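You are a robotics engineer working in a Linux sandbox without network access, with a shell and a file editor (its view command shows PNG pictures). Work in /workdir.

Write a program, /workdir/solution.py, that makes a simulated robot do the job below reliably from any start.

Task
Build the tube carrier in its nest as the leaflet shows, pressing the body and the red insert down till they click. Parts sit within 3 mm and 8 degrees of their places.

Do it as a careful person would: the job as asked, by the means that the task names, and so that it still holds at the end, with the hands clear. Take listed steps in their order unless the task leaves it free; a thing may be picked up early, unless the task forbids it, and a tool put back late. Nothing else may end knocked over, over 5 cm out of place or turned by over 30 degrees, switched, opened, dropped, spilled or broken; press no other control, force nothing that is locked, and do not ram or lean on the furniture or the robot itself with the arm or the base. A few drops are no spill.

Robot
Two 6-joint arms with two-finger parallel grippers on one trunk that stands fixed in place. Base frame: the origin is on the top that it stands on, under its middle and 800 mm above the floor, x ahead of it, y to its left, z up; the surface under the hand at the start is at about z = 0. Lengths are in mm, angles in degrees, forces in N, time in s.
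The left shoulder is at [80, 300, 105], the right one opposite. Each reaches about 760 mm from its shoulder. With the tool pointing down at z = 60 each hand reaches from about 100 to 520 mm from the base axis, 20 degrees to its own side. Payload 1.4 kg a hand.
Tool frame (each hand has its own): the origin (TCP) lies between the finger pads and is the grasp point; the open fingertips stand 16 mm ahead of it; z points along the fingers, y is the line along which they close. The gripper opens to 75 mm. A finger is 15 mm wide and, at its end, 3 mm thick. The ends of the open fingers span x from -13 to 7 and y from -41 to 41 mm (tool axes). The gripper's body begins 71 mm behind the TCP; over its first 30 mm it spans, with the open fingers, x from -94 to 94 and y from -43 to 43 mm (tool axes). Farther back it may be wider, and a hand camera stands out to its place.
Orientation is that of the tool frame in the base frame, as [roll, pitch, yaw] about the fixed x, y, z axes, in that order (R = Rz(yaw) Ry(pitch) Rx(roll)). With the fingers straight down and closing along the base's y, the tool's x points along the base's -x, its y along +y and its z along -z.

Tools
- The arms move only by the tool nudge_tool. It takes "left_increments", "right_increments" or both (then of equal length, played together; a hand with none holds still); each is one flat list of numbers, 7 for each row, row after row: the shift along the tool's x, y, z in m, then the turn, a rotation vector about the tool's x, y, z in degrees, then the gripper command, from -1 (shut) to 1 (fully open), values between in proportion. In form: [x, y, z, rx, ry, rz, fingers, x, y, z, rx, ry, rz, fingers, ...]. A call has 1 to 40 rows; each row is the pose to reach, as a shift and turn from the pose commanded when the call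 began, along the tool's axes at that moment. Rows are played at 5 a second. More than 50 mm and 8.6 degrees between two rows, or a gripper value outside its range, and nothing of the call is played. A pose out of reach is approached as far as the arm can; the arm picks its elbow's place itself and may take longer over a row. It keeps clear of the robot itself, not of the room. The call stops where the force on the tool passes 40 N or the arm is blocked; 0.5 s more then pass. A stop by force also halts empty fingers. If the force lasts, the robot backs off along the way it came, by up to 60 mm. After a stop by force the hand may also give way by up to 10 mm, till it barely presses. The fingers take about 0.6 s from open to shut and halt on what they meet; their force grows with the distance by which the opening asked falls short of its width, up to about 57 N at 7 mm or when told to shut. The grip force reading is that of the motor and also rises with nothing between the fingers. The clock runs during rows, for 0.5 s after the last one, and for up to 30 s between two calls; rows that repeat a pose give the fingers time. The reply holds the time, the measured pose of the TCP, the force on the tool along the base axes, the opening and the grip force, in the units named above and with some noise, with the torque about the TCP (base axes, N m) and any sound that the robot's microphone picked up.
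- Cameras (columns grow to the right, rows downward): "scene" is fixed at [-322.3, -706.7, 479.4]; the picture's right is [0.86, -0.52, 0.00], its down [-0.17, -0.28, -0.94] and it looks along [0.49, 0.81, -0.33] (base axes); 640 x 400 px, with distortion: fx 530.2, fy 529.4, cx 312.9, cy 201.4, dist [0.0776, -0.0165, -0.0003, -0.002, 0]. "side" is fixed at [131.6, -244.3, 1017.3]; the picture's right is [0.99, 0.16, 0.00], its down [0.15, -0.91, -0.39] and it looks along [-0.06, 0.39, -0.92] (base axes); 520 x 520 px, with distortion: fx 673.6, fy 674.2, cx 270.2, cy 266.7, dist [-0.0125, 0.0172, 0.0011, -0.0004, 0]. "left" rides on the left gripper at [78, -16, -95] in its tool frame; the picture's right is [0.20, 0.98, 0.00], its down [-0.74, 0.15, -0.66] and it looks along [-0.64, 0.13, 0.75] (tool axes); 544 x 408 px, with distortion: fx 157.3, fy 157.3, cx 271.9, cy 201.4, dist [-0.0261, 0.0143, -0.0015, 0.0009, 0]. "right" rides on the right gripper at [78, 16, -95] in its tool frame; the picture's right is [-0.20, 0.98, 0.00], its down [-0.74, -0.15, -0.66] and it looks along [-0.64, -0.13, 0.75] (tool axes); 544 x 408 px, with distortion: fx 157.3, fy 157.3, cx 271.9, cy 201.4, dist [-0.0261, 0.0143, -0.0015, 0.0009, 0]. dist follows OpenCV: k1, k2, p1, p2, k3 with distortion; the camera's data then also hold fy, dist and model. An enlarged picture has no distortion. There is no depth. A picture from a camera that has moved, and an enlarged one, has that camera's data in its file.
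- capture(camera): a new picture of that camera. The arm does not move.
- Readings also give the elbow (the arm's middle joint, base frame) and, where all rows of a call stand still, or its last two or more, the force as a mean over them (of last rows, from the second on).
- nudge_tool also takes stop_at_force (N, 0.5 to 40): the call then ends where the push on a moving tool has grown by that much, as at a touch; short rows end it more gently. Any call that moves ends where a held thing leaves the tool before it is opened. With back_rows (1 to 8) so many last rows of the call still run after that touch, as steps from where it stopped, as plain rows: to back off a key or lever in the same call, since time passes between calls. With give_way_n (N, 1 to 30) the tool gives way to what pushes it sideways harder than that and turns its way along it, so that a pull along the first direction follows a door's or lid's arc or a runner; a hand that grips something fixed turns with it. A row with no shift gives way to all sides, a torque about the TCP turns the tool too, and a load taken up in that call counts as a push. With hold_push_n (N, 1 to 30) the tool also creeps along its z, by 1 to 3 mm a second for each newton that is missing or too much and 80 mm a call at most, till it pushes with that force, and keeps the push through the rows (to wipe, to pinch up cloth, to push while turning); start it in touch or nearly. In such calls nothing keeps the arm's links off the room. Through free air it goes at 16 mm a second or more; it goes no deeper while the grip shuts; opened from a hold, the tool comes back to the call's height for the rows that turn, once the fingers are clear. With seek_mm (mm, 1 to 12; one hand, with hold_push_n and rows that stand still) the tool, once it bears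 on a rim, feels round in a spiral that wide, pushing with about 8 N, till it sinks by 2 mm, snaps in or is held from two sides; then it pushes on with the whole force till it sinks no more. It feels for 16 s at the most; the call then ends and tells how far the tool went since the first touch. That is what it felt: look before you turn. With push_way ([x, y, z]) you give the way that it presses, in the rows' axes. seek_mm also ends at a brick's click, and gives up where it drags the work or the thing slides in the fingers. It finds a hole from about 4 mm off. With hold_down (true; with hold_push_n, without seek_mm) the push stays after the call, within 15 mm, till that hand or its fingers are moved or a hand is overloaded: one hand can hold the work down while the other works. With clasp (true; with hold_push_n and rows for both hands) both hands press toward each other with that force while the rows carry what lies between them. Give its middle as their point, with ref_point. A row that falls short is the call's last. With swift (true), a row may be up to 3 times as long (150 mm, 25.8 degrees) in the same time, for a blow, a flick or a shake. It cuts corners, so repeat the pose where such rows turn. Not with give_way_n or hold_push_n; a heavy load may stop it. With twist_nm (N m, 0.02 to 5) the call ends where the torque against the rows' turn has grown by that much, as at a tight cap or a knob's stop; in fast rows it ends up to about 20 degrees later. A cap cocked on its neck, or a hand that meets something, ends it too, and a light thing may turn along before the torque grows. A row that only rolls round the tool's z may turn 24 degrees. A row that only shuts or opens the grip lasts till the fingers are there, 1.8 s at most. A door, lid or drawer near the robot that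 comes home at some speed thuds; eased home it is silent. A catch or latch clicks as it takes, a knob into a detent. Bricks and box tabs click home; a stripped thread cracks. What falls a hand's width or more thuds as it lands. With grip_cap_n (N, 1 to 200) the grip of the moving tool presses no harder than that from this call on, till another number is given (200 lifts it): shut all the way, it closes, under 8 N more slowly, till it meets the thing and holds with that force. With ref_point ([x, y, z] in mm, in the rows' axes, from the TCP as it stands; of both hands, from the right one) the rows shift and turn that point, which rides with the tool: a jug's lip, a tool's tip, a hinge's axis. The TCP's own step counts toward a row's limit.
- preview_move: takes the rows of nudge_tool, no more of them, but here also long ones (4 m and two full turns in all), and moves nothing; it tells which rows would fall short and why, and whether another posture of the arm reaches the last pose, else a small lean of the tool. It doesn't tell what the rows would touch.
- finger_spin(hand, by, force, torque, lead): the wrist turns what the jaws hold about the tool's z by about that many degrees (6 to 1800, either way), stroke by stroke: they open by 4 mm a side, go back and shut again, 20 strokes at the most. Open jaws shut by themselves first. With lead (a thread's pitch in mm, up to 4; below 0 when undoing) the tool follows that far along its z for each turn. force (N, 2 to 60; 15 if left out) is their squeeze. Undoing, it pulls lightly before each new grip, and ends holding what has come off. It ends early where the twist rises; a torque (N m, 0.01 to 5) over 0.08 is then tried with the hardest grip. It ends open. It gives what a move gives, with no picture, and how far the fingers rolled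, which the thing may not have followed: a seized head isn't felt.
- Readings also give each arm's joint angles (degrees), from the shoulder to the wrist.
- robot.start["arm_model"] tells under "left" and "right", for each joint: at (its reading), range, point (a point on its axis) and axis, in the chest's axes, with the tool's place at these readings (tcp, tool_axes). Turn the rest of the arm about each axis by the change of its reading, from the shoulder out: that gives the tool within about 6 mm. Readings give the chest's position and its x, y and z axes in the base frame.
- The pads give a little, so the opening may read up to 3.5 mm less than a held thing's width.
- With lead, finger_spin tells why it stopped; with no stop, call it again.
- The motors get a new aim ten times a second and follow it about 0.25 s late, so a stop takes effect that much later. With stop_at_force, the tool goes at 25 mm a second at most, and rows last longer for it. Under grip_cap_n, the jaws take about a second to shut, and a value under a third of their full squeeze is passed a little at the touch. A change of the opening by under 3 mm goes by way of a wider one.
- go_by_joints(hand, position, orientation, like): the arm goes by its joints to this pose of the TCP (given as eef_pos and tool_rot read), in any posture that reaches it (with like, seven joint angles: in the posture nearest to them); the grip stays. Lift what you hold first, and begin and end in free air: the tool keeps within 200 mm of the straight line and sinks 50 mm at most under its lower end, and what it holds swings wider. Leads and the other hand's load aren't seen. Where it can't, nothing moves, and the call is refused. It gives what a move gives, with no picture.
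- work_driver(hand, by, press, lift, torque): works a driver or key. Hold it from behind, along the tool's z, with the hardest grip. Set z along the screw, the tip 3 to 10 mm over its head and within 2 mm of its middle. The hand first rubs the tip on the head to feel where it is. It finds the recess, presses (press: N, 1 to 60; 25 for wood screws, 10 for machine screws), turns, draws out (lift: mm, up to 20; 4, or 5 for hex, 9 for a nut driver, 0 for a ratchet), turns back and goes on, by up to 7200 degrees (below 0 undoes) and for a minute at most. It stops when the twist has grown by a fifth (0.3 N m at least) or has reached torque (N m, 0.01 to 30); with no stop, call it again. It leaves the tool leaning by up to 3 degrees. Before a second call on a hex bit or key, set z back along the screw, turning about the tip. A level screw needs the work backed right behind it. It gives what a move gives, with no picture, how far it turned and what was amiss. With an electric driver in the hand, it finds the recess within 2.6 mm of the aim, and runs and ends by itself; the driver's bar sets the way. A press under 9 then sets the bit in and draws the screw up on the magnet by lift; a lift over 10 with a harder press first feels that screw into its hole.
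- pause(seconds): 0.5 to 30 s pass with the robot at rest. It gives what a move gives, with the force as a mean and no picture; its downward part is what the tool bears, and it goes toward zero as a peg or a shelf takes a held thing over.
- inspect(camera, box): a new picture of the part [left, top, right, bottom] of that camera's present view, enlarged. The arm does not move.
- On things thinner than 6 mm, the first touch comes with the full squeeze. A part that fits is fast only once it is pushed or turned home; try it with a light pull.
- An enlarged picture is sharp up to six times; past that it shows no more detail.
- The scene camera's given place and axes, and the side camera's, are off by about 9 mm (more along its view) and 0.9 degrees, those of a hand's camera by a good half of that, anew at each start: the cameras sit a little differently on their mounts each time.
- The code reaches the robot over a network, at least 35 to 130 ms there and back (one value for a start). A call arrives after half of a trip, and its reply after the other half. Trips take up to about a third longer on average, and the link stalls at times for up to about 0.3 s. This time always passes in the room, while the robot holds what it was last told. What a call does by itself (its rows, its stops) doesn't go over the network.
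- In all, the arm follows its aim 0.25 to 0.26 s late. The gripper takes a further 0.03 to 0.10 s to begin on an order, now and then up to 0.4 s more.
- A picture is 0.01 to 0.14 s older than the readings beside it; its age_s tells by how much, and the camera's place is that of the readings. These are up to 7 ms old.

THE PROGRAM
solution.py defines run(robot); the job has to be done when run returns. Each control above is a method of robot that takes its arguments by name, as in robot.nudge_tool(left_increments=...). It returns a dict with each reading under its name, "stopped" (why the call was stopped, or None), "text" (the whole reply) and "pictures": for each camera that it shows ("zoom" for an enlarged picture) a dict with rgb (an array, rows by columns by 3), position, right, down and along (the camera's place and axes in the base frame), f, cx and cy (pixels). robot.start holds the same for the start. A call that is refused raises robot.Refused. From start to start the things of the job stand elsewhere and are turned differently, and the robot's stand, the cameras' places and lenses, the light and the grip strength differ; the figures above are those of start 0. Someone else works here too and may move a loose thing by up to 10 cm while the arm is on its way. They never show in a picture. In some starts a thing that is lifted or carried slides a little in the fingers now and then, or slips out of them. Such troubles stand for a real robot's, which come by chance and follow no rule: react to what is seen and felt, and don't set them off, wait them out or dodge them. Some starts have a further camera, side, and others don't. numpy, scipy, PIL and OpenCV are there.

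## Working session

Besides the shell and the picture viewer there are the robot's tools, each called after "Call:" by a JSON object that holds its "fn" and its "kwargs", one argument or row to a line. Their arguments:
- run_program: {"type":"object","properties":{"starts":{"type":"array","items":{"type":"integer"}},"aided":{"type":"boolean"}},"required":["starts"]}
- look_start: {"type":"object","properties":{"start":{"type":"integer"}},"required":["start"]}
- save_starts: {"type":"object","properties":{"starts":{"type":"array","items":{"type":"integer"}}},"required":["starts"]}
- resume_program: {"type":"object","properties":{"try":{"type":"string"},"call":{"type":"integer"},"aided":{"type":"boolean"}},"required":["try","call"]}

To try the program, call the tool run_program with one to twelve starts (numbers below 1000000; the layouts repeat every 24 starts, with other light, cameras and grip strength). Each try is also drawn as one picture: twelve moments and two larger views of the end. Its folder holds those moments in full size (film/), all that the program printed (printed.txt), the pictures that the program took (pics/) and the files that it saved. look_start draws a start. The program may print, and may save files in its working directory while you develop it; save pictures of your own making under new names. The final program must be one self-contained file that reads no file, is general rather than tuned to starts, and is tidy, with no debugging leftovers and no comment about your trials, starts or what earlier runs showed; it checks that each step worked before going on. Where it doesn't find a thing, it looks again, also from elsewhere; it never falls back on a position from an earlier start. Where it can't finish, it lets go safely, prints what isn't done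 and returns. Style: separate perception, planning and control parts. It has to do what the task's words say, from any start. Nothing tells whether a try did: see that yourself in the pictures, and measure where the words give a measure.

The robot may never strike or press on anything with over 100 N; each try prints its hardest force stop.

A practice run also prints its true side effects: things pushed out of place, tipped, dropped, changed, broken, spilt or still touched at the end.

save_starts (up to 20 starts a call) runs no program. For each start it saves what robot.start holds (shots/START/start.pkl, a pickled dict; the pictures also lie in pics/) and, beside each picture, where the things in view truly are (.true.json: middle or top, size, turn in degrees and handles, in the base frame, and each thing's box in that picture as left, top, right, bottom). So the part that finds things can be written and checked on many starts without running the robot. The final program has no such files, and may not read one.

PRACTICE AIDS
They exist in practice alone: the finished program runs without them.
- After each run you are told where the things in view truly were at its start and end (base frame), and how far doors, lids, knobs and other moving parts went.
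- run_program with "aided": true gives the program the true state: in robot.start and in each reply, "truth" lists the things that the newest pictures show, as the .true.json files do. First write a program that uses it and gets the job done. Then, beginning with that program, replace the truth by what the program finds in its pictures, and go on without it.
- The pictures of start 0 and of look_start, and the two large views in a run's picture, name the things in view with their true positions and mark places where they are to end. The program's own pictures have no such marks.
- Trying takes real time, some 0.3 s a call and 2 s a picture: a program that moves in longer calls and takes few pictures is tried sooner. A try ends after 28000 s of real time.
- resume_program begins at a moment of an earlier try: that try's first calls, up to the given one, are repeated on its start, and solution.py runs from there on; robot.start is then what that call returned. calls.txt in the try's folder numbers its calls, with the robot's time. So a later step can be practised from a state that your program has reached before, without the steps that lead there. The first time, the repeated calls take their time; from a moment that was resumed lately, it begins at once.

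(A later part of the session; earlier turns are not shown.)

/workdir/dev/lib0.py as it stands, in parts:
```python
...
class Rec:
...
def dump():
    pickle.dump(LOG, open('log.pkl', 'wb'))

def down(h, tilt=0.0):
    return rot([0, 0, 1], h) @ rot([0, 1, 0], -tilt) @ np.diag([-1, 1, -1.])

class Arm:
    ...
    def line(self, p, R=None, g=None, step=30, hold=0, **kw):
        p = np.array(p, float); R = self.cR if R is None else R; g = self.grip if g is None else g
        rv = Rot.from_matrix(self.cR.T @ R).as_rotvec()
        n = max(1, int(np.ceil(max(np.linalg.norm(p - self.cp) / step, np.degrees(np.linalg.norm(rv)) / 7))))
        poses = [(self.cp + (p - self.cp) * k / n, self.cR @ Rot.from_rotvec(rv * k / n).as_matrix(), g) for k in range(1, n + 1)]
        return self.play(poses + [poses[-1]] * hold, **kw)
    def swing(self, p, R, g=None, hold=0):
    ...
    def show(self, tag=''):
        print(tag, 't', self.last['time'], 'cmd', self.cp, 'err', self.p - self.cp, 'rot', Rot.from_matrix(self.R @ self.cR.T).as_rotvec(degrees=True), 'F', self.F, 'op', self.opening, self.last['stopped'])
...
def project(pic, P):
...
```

```bash
cd /workdir; ls runs/005_start4 runs/005_start4/pics runs/005_start4/film; cat runs/005_start4/calls.txt; cd runs/005_start4/pics; python3 -c "
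import cv2,glob,numpy as np
fs=sorted(glob.glob('*zoom*.png'))
print(fs)
ims=[cv2.imread(f) for f in fs]
print([i.shape for i in ims])
cv2.imwrite('/workdir/dev/a.png',cv2.resize(ims[5],None,fx=2.4,fy=2.4,interpolation=cv2.INTER_CUBIC))
cv2.imwrite('/workdir/dev/b.png',np.vstack([np.hstack([cv2.resize(i,(380,380)) for i in ims[:5]]),np.hstack([i[8:388,130:510] for i in ims[6:11]])]))
"
```

```text
runs/005_start4:
calls.txt
film
film.png
log.pkl
pics
printed.txt
solution.py

runs/005_start4/film:
00_0s.png
01_0s.png
02_3s.png
03_3s.png
04_3s.png
05_3s.png
06_9s.png
07_9s.png
08_9s.png
09_9s.png
10_9s.png
11_9s.png

runs/005_start4/pics:
000_left.json
000_left.png
000_right.json
000_right.png
000_scene.json
000_scene.png
000_side.json
000_side.png
002_side.json
002_side.png
003_zoom.json
003_zoom.png
004_zoom.json
004_zoom.png
005_zoom.json
005_zoom.png
006_zoom.json
006_zoom.png
007_zoom.json
007_zoom.png
008_zoom.json
008_zoom.png
009_scene.json
009_scene.png
010_zoom.json
010_zoom.png
011_zoom.json
011_zoom.png
012_zoom.json
012_zoom.png
013_zoom.json
013_zoom.png
014_zoom.json
014_zoom.png
015_zoom.json
015_zoom.png
018_zoom.json
018_zoom.png
021_zoom.json
021_zoom.png
022_zoom.json
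022_zoom.png
023_left.json
023_left.png
1 2.9 s nudge_tool
2 2.9 s capture
3 3.0 s inspect
4 3.1 s inspect
5 3.1 s inspect
6 3.2 s inspect
7 3.3 s inspect
8 3.4 s inspect
9 3.5 s capture
10 3.6 s inspect
11 3.6 s inspect
12 3.7 s inspect
13 3.8 s inspect
14 3.9 s inspect
15 4.0 s inspect
16 7.6 s nudge_tool
17 7.7 s preview_move
18 7.7 s inspect
19 8.9 s nudge_tool
20 9.0 s inspect
21 9.1 s inspect
22 9.2 s capture
['003_zoom.png', '004_zoom.png', '005_zoom.png', '006_zoom.png', '007_zoom.png', '008_zoom.png', '010_zoom.png', '011_zoom.png', '012_zoom.png', '013_zoom.png', '014_zoom.png', '015_zoom.png', '018_zoom.png', '021_zoom.png', '022_zoom.png']
[(520, 520, 3), (520, 520, 3), (520, 520, 3), (520, 520, 3), (520, 520, 3), (520, 520, 3), (397, 640, 3), (397, 640, 3), (397, 640, 3), (397, 640, 3), (397, 640, 3), (397, 640, 3), (410, 544, 3), (410, 544, 3), (410, 544, 3)]
```

View /workdir/dev/a.png

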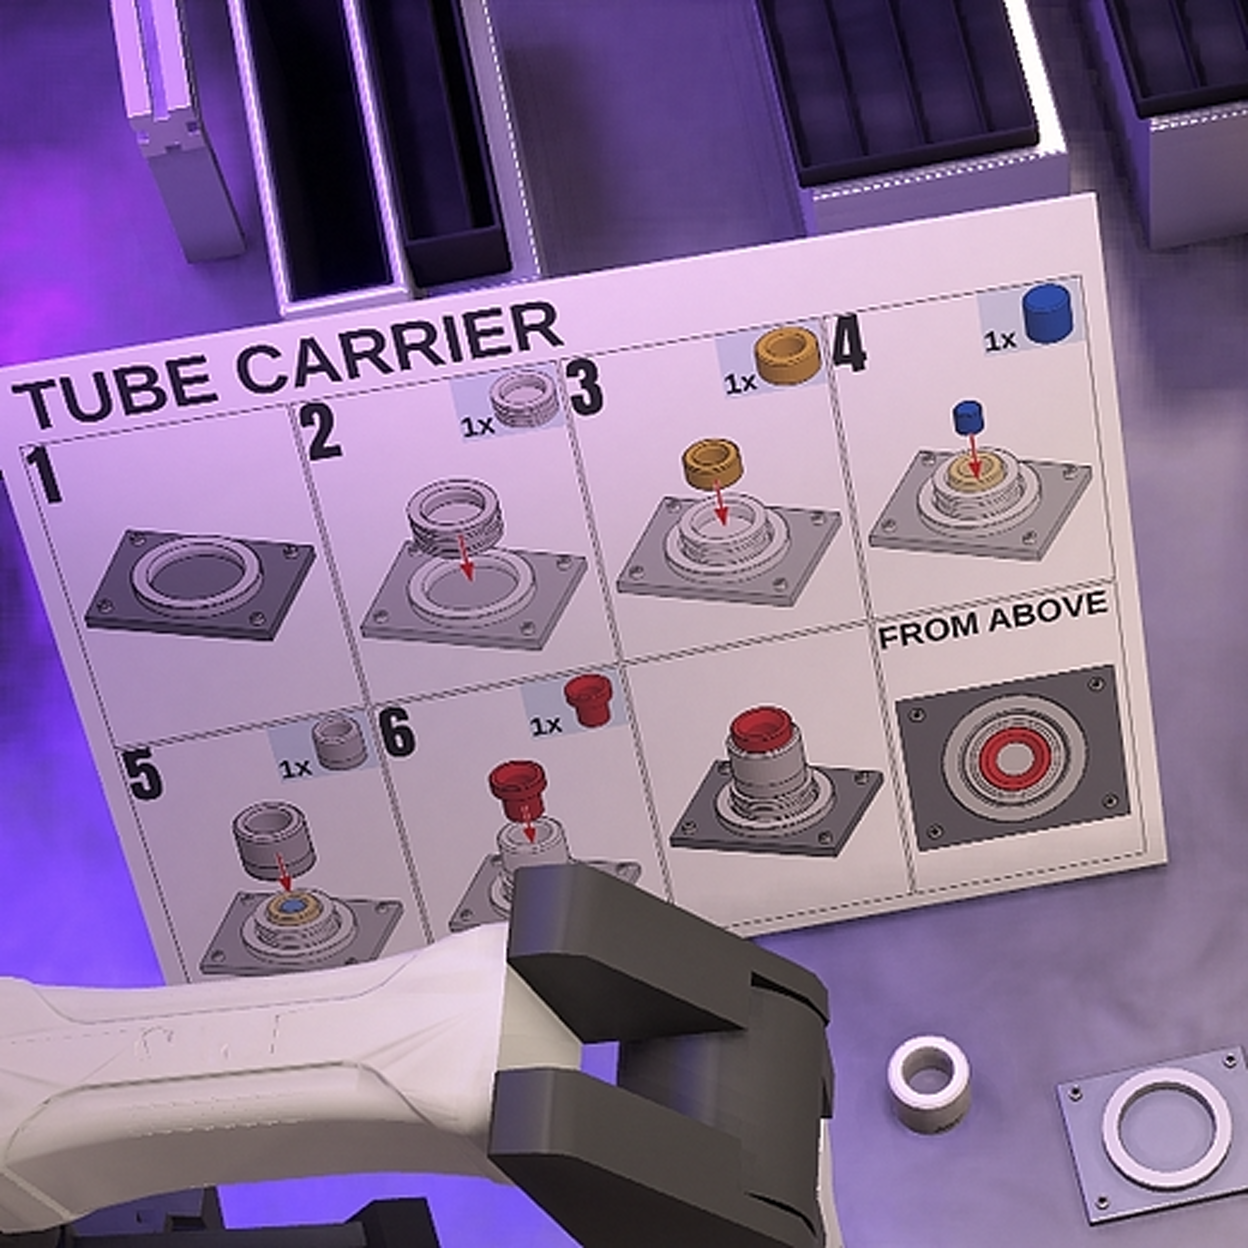

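View /workdir/dev/b.png

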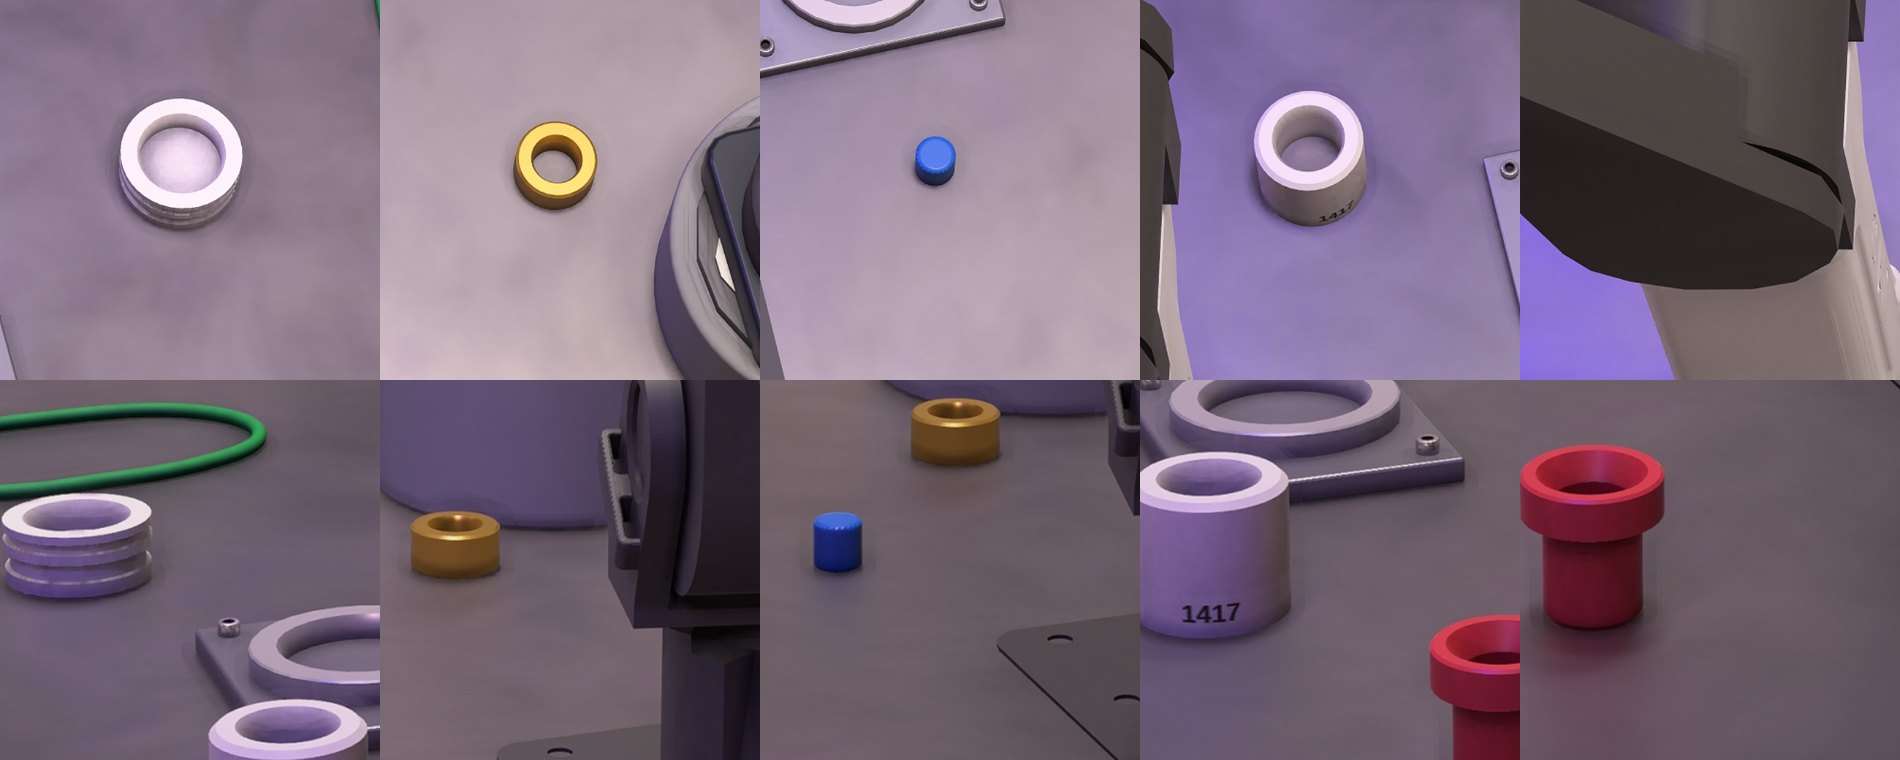

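```bash
cd /workdir/runs/005_start4/pics; python3 -c "
import cv2,glob,numpy as np
ims=[cv2.imread(f)[:408] for f in ['018_zoom.png','021_zoom.png','022_zoom.png','023_left.png']]
cv2.imwrite('/workdir/dev/a.png',np.vstack([np.hstack(ims[:2]),np.hstack(ims[2:])]))
"; cat 021_zoom.json
```

```text
{"position": [131.0, 173.4, 192.5], "right": [0.6826, 0.7308, -0.0019], "down": [0.5544, -0.516, 0.6531], "along": [0.4762, -0.4469, -0.7574], "f": 310.9, "cx": 272.4, "cy": 400.8, "age_s": 0.028}
```

View /workdir/dev/a.png

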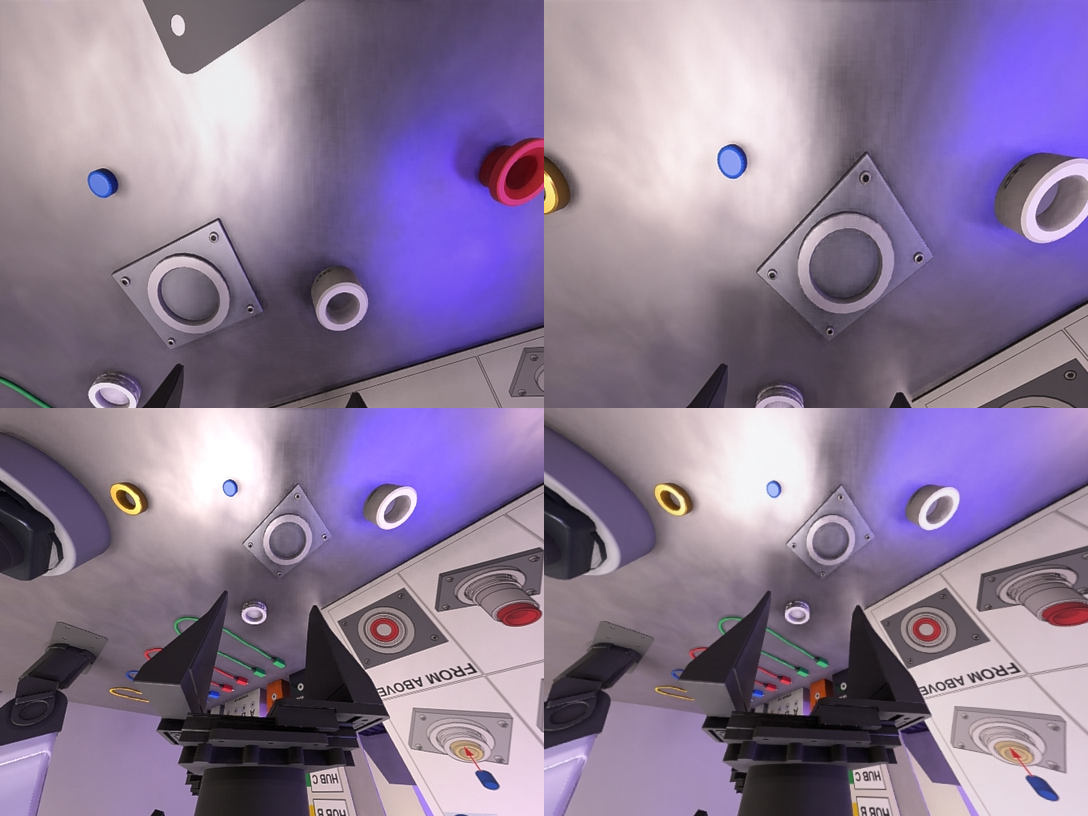

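View /workdir/runs/005_start4/film.png

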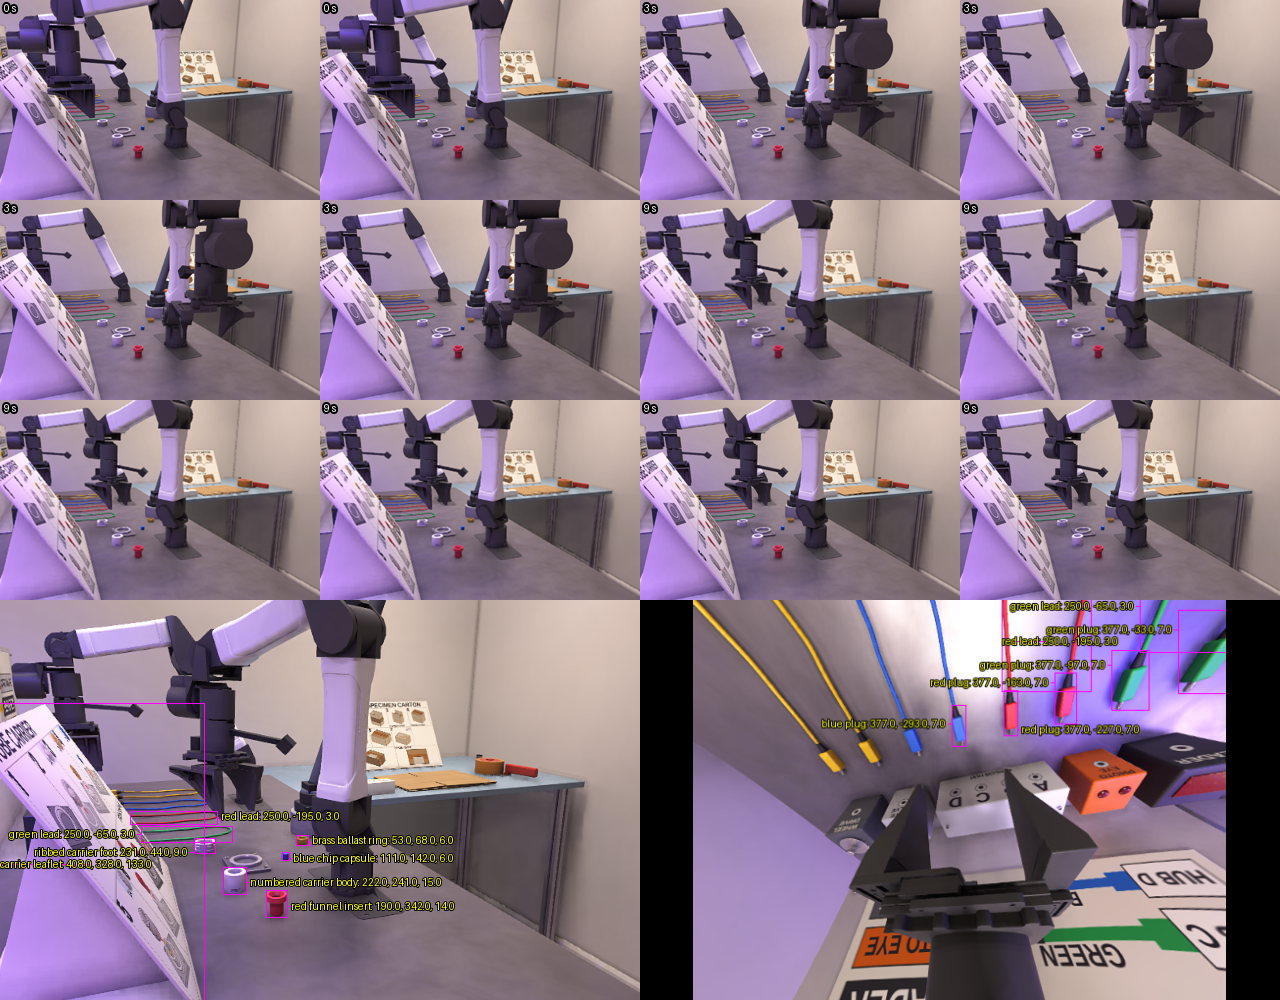

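```bash
cd /workdir; cat >> dev/lib0.py <<'EOF'
def zoom_at(robot, cam, uv, k):
    w, h = 544 / k, 408 / k
    x = float(np.clip(uv[0] - w / 2, 0, 544 - w)); y = float(np.clip(uv[1] - h / 2, 0, 408 - h))
    return robot.inspect(camera=cam, box=[int(round(x)), int(round(y)), int(round(x + w)), int(round(y + h))])
def head(p):
    return np.degrees(np.arctan2(p[1] - 300, p[0] - 60))
EOF
cat > dev/e2.py <<'EOF'
def run(robot):
    robot = Rec(robot)
    try:
        go(robot)
    finally:
        dump()
def go(robot):
    L = Arm(robot, 'left')
    T = {t['name'].split()[-1]: np.array(t['centre']) for t in robot.start['truth']}
    T['nest'] = np.array([180, 132, 6.])
    L.swing([220, 250, 120], down(-20))
    for name in ['nest', 'foot', 'capsule', 'body', 'insert', 'ring']:
        c = T[name]
        h = head(c) + (45 if name == 'ring' else 0)
        L.swing([c[0], c[1], 100], down(h))
        for dz, back in [(100, 0), (55, 0), (55, -40), (55, 40)]:
            if name == 'ring' and back < 0: continue
            p = np.array([c[0] - back * np.cos(np.radians(h)), c[1] - back * np.sin(np.radians(h)), dz])
            if back > 0 and name in ('capsule', 'insert'): continue
            L.line(p, hold=1); L.show(name)
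            r = robot.capture(camera='left')
            uv = project(r['pictures']['left'], c)[0]
            zoom_at(robot, 'left', uv, 4 if name != 'nest' else 3)
        L.line([c[0], c[1], 100])
    L.swing([200, 0, 100], down(-65))
    for g in [1, 0, -0.5, -1]:
        L.line(L.cp, g=g, hold=4); L.show('grip')
        zoom_at(robot, 'left', (270, 215), 4)
        zoom_at(robot, 'left', (270, 280), 1.7)
    L.line(L.cp, g=1, hold=4)
    for cam in ['scene', 'side']:
        r = robot.capture(camera=cam)
        uv = project(r['pictures'][cam], L.p + [0, 0, 60])[0]
        robot.inspect(camera=cam, box=[int(uv[0] - 80), int(uv[1] - 80), int(uv[0] + 80), int(uv[1] + 80)])
EOF
cat dev/kin.py dev/lib0.py dev/e2.py > solution.py
```

```text
(no output)
```

Call:
{"fn": "run_program", "kwargs": {
  "starts": [4],
  "aided": true
}}

```text
start 4: the program ran to its end; ended at 58 s after 94 calls; force stops 0; side effects: none; picture: runs/006_start4/film.png
truly, at the start (base frame, mm): ribbed carrier foot middle [231.0, 44.0, 9.0], turned 74.0 degrees; brass ballast ring middle [53.0, 68.0, 6.0], turned 151.0 degrees; blue chip capsule middle [111.0, 142.0, 6.0], turned -144.0 degrees; numbered carrier body middle [222.0, 241.0, 15.0], turned 166.0 degrees; red funnel insert middle [190.0, 342.0, 14.0], turned -19.0 degrees; carrier leaflet middle [408.0, 328.0, 133.0], turned -92.0 degrees; blue plug middle [377.0, -293.0, 7.0], turned -90.0 degrees; red plug middle [377.0, -227.0, 7.0], turned -90.0 degrees; red plug middle [377.0, -163.0, 7.0], turned -90.0 degrees; red lead middle [250.0, -195.0, 3.0]; green plug middle [377.0, -97.0, 7.0], turned -90.0 degrees; green plug middle [377.0, -33.0, 7.0], turned -90.0 degrees; green lead middle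 [250.0, -65.0, 3.0]
truly, at the end (base frame, mm): ribbed carrier foot middle [231.0, 44.0, 9.0], turned 74.0 degrees; brass ballast ring middle [53.0, 68.0, 6.0], turned 151.0 degrees; blue chip capsule middle [111.0, 142.0, 6.0], turned -144.0 degrees; numbered carrier body middle [222.0, 241.0, 15.0], turned 166.0 degrees; red funnel insert middle [190.0, 342.0, 14.0], turned -19.0 degrees; blue plug middle [377.0, -293.0, 7.0], turned -90.0 degrees; green lead middle [250.0, -65.0, 3.0]; red plug middle [377.0, -227.0, 7.0], turned -90.0 degrees; red plug middle [377.0, -163.0, 7.0], turned -90.0 degrees; green plug middle [377.0, -33.0, 7.0], turned -90.0 degrees; green plug middle [377.0, -97.0, 7.0], turned -90.0 degrees; red lead middle [250.0, -195.0, 3.0]; carrier leaflet middle [408.0, 328.0, 133.0], turned -92.0 degrees
.1 -0.2] op 75.1 None
nest t 8.0 cmd [156.75 164.55  55.  ] err [ 1.35 -0.15 -0.9 ] rot [-0.12  0.16  0.06] F [ 0.2 -0.5  0.1] op 75.1 None
foot t 11.5 cmd [231.  44. 100.] err [ 1.6  0.3 -1.8] rot [-0.25 -0.17  0.26] F [ 0.1 -0.2 -0.4] op 75.1 None
foot t 12.8 cmd [231.  44.  55.] err [0.1 0.1 3.5] rot [-0.17 -0.11  0.16] F [ 0.4 -0.7 -0.2] op 75.1 None
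foot t 14.2 cmd [253.22  10.74  55.  ] err [-1.72 -0.04  0.8 ] rot [-0.25 -0.17  0.06] F [0.4 0.6 1.1] op 75.1 None
foot t 15.7 cmd [208.78  77.26  55.  ] err [ 0.72 -1.76 -0.8 ] rot [0.33 0.22 0.06] F [ 0.6 -0.4  0.8] op 75.1 None
capsule t 19.6 cmd [111. 142. 100.] err [ 1.9 -2.5 -0.9] rot [ 0.19  0.06 -0.09] F [-0.3  0.1 -0.3] op 75.1 None
capsule t 20.9 cmd [111. 142.  55.] err [0.7 0.5 1.1] rot [-0.19 -0.06  0.11] F [ 0.2 -0.7  0. ] op 75.1 None
capsule t 22.2 cmd [123.29 103.93  55.  ] err [0.61 1.27 0.7 ] rot [0.19 0.06 0.11] F [-0.8  0.7 -0.9] op 75.1 None
body t 26.5 cmd [222. 241. 100.] err [-1.3 -0.5 -0.5] rot [ 0.13  0.06 -0.09] F [ 0.2  0.2 -0.2] op 75.1 None
body t 27.8 cmd [222. 241.  55.] err [ 0.   0.4 -0.2] rot [ 0.06 -0.13 -0.09] F [ 0.2 -0.1  0.7] op 75.1 None
body t 29.1 cmd [259.58 227.31  55.  ] err [-1.78  0.79 -0.6 ] rot [ 0.23  0.34 -0.09] F [-0.6  0.7 -0.7] op 75.1 None
body t 30.5 cmd [184.42 254.69  55.  ] err [19.98 -6.19 -0.1 ] rot [ 0.03 -0.22 -0.09] F [ 0.3 -1.  -0.3] op 75.1 None
insert t 34.6 cmd [190. 342. 100.] err [21.8 -7.  -1.5] rot [ 0.13 -0.06 -0.1 ] F [ 0.3 -0.2  0.3] op 75.1 None
insert t 35.9 cmd [190. 342.  55.] err [19.4 -6.9  0. ] rot [ 0.1   0.03 -0.1 ] F [0.2 0.4 0.1] op 75.1 None
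insert t 37.2 cmd [228.06 354.3   55.  ] err [15.74 -6.4  -2.2 ] rot [-0.06  0.51 -0.  ] F [-0.5 -0.5 -0.9] op 75.1 None
ring t 42.4 cmd [ 53.  68. 100.] err [17.2 -2.  -2.1] rot [ 0.    0.14 -0.17] F [ 0.2  0.6 -0.2] op 75.1 None
ring t 43.5 cmd [53. 68. 55.] err [17.7 -5.1 11.3] rot [-0.28  0.15  0.03] F [1.2 0.9 5.9] op 74.7 None
ring t 44.8 cmd [25.58 97.12 55.  ] err [ 23.72 -15.62  10.1 ] rot [-2.5  -1.    0.71] F [ 2.8 -0.4  3.8] op 74.7 None
grip t 49.4 cmd [200.   0. 100.] err [17.7 -6.3  5.8] rot [-0.23 -0.22  0.1 ] F [-0.8  1.1 -1.1] op 74.8 None
grip t 51.3 cmd [200.   0. 100.] err [17.5 -6.   5.6] rot [-0.22  0.01  0.1 ] F [ 0.1  0.2 -0.2] op 37.9 None
grip t 53.3 cmd [200.   0. 100.] err [17.7 -6.1  5.6] rot [-0.27 -0.13  0.1 ] F [ 0.  -0.1  0.3] op 18.8 None
grip t 55.2 cmd [200.   0. 100.] err [17.5 -6.3  5.6] rot [-0.27 -0.13  0.1 ] F [ 0.8 -0.6  0. ] op 0.0 None
```

```bash
cd /workdir; python3 - <<'EOF'
import pickle, numpy as np, cv2
L=pickle.load(open('runs/006_start4/log.pkl','rb'))
base=set(L[1][2].keys())
for i,(n,kw,r) in enumerate(L):
    if n=='nudge_tool':
        extra=[l for l in r['text'].split('\n') if not l.startswith(('left_','right_','time','chest','left joints allow'))]
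        if extra or set(r)-base: print(i,r['time'],r['left_eef_pos'],r['left_joint angles'],extra,set(r)-base)
ims=[]
for i,(n,kw,r) in enumerate(L):
    if n=='inspect' and kw['camera']=='left':
        im=r['pictures']['zoom']['rgb'][:408,:544,::-1].copy(); im=cv2.resize(im,(480,360))
        cv2.putText(im,str(i),(5,25),0,0.8,(0,255,255),2); ims.append(im)
print(len(ims))
cv2.imwrite('dev/a.png',np.vstack([np.hstack(ims[i*4:i*4+4]) for i in range(4)]))
cv2.imwrite('dev/b.png',np.vstack([np.hstack(ims[-8::2]),np.hstack(ims[-7::2])]))
EOF
```

```text
3 3.8 [179.7, 134.7, 99.3] [54.0, -4.6, 0.0, 114.9, 70.0, 89.8, -0.4] [] {'left_mean force', 'right_mean force'}
17 11.5 [232.6, 44.3, 98.2] [56.0, 17.6, 0.0, 90.3, 71.9, 90.0, 0.0] [] {'left_mean force', 'right_mean force'}
31 19.6 [112.9, 139.5, 99.1] [71.9, -12.5, 0.0, 121.6, 71.1, 90.0, -0.3] [] {'left_mean force', 'right_mean force'}
42 26.5 [220.7, 240.5, 99.5] [20.3, -12.1, 0.0, 121.2, 71.0, 90.1, 0.2] [] {'left_mean force', 'right_mean force'}
51 30.5 [204.4, 248.5, 54.9] [19.8, -14.8, 0.0, 133.4, 61.1, 90.1, -0.3] ["left hand out of reach, approached as far as the arm can: row 3 (row 3: the arm would meet the robot's body; short by 19.0 mm and 0.0 degrees)"] {'left hand out of reach, approached as far as the arm can'}
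56 34.6 [211.8, 335.0, 98.5] [-14.0, -15.8, 0.0, 124.2, 71.5, 90.1, 3.8] [] {'left_mean force', 'right_mean force'}
67 42.4 [70.2, 66.0, 97.9] [81.3, -0.2, 0.0, 111.0, 69.2, 89.8, 34.4] [] {'left_mean force', 'right_mean force'}
70 43.5 [70.7, 62.9, 66.3] [81.2, 1.5, 0.0, 116.6, 61.6, 89.8, 34.5] ["left hand out of reach, approached as far as the arm can: row 2 (row 2: the arm would meet the robot's body; short by 6.0 mm and 0.0 degrees)"] {'left hand out of reach, approached as far as the arm can'}
78 49.4 [217.7, -6.3, 105.8] [63.0, 25.8, 0.0, 77.1, 76.7, 90.1, -1.9] [] {'left_mean force', 'right_mean force'}
81 51.3 [217.5, -6.0, 105.6] [63.0, 25.9, 0.0, 77.1, 76.9, 89.9, -1.9] [] {'left_mean force', 'right_mean force'}
84 53.3 [217.7, -6.1, 105.6] [63.0, 25.8, 0.0, 77.1, 76.8, 90.0, -1.9] [] {'left_mean force', 'right_mean force'}
87 55.2 [217.5, -6.3, 105.6] [63.0, 25.8, 0.0, 77.1, 76.8, 90.0, -1.9] [] {'left_mean force', 'right_mean force'}
90 57.4 [217.7, -6.2, 105.6] [63.0, 25.8, 0.0, 77.1, 76.8, 90.0, -1.9] [] {'left_mean force', 'right_mean force'}
29
```

View /workdir/dev/a.png

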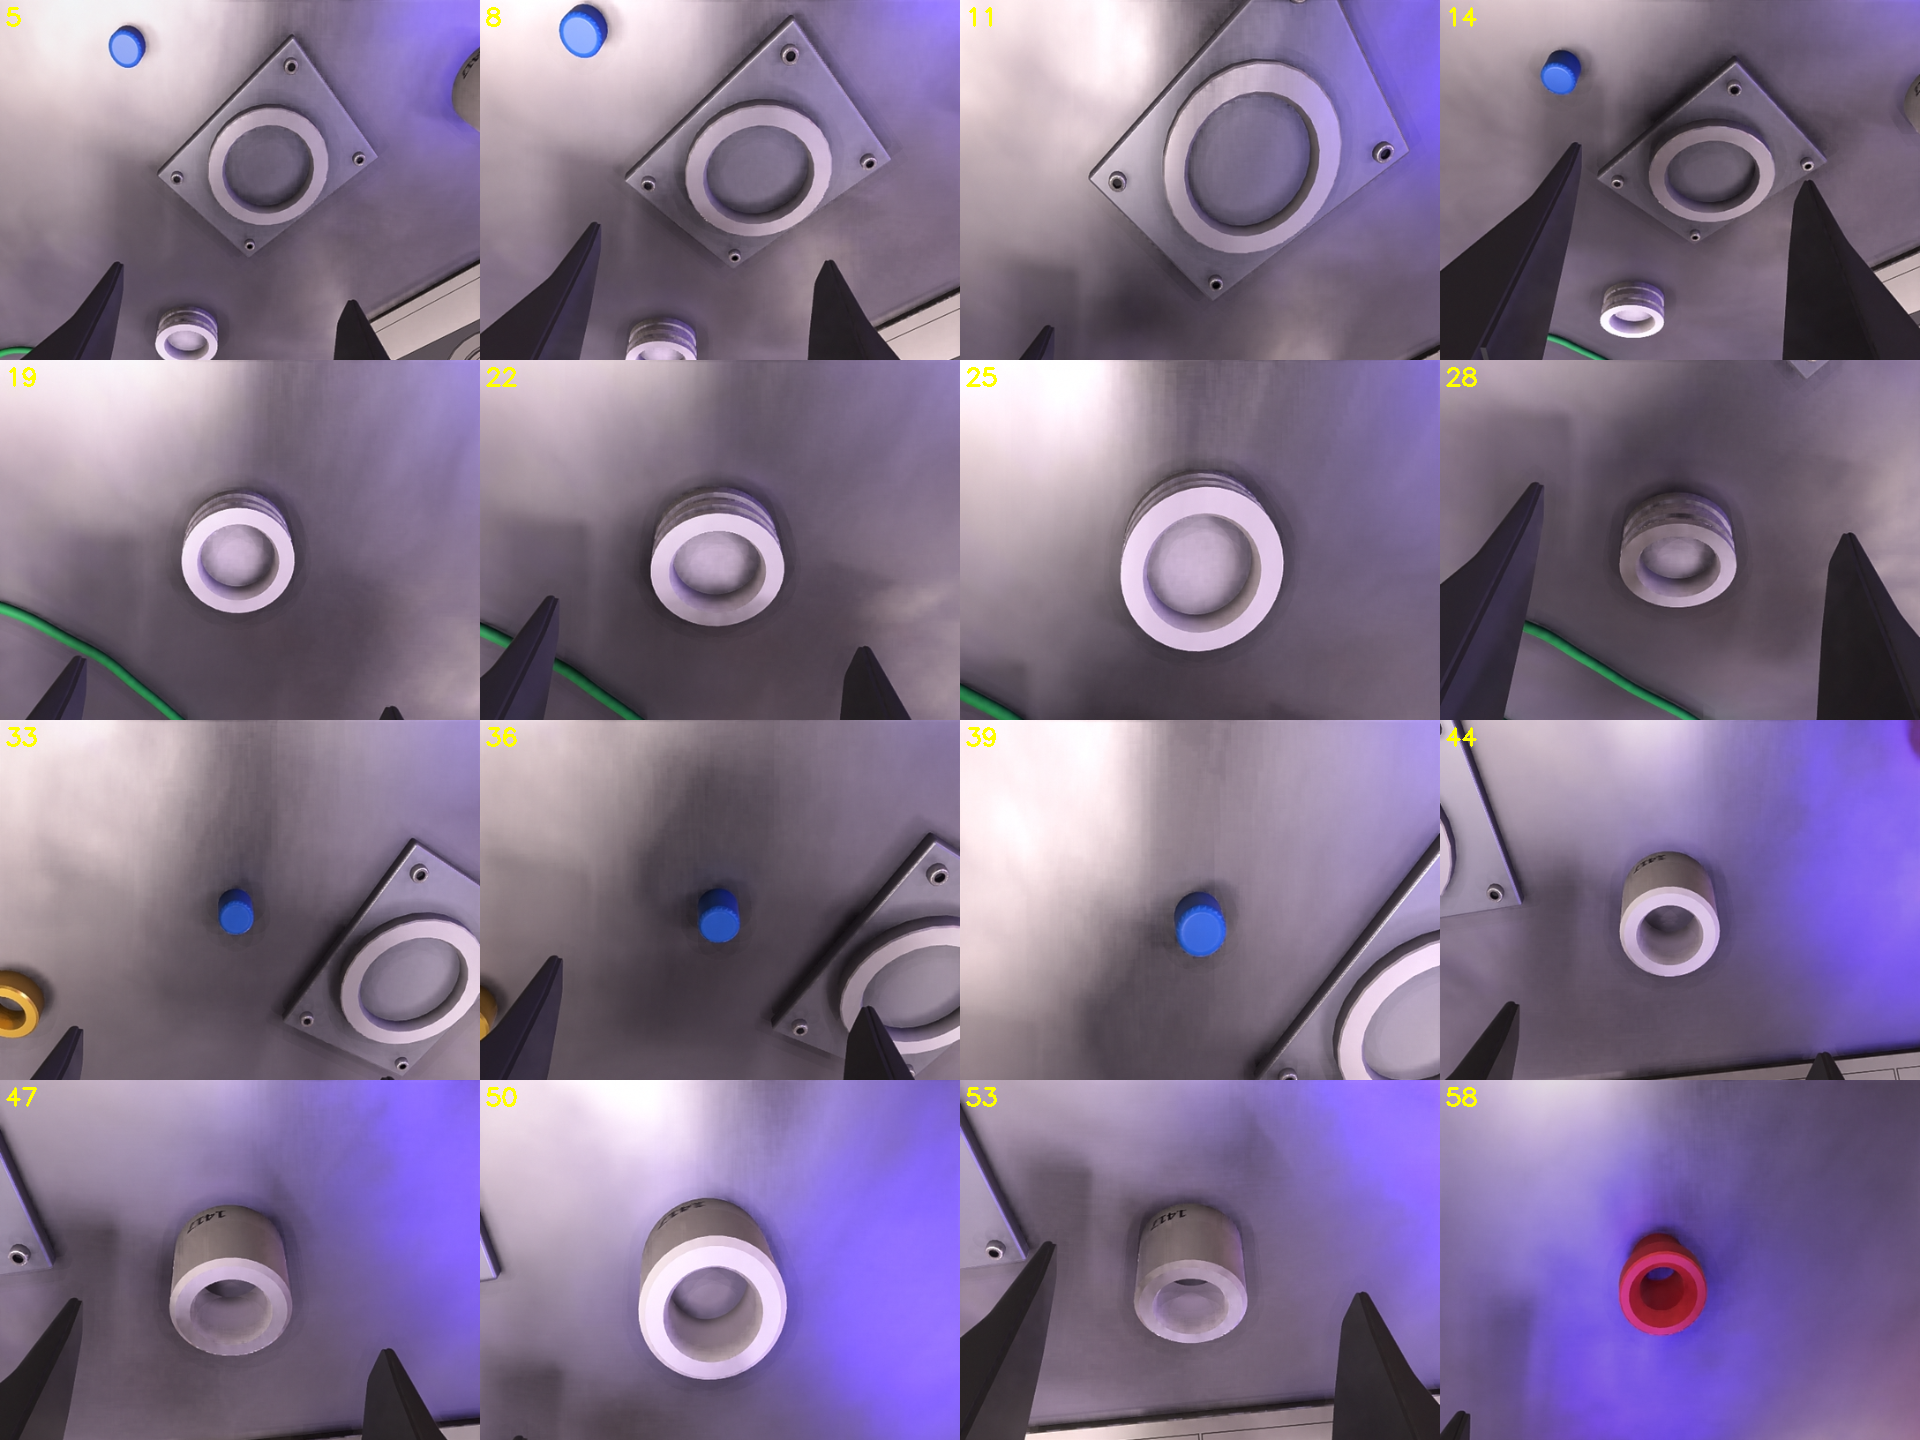

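View /workdir/dev/b.png

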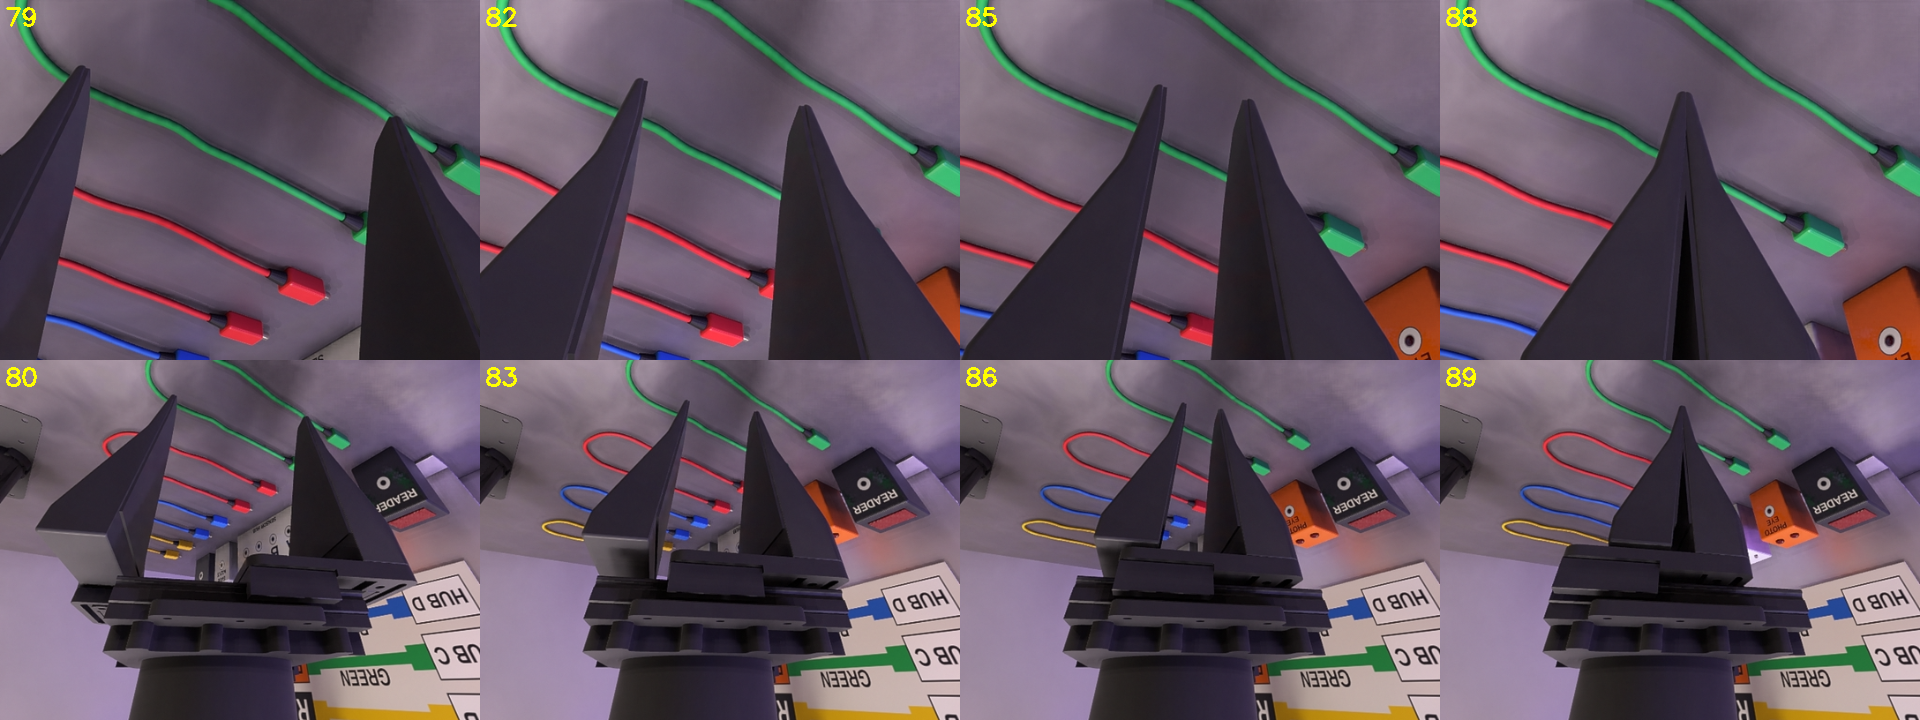

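```bash
cd /workdir; python3 - <<'EOF'
import pickle, numpy as np, cv2
L=pickle.load(open('runs/006_start4/log.pkl','rb'))
ims=[cv2.resize(r['pictures']['zoom']['rgb'][:,:,::-1],None,fx=520/r['pictures']['zoom']['rgb'].shape[0],fy=520/r['pictures']['zoom']['rgb'].shape[0]) for n,kw,r in L if n=='inspect' and kw['camera']!='left']
ims=[np.clip(255*(i/255.)**0.55,0,255).astype('uint8') for i in ims]
cv2.imwrite('dev/a.png',np.hstack(ims))
EOF
```

```text
(no output)
```

View /workdir/dev/a.png

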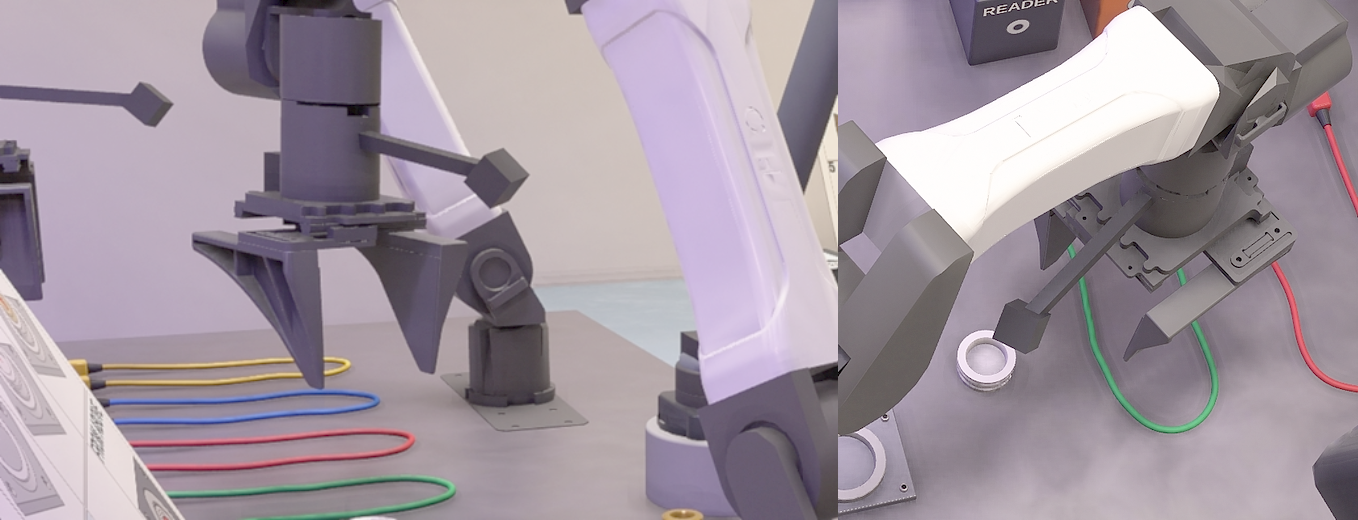

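```bash
cd /workdir; python3 - <<'EOF'
import pickle, numpy as np, cv2
L=pickle.load(open('runs/006_start4/log.pkl','rb'))
print([i for i,(n,kw,r) in enumerate(L) if n=='inspect'])
def crop(i,c,h):
    im=L[i][2]['pictures']['zoom']['rgb'][:,:,::-1]
    im=cv2.getRectSubPix(im.copy(),(2*h,2*h),c)
    return cv2.resize(im,(470,470),interpolation=cv2.INTER_CUBIC)
ims=[crop(11,(330,175),125),crop(25,(272,230),115),crop(22,(268,222),95),crop(39,(272,230),50),crop(50,(285,235),115),crop(64,(270,215),110),crop(61,(260,215),100),crop(72,(260,205),90)]
cv2.imwrite('dev/a.png',np.vstack([np.hstack(ims[:4]),np.hstack(ims[4:])]))
EOF
```

```text
[5, 8, 11, 14, 19, 22, 25, 28, 33, 36, 39, 44, 47, 50, 53, 58, 61, 64, 69, 72, 75, 79, 80, 82, 83, 85, 86, 88, 89, 92, 94]
```

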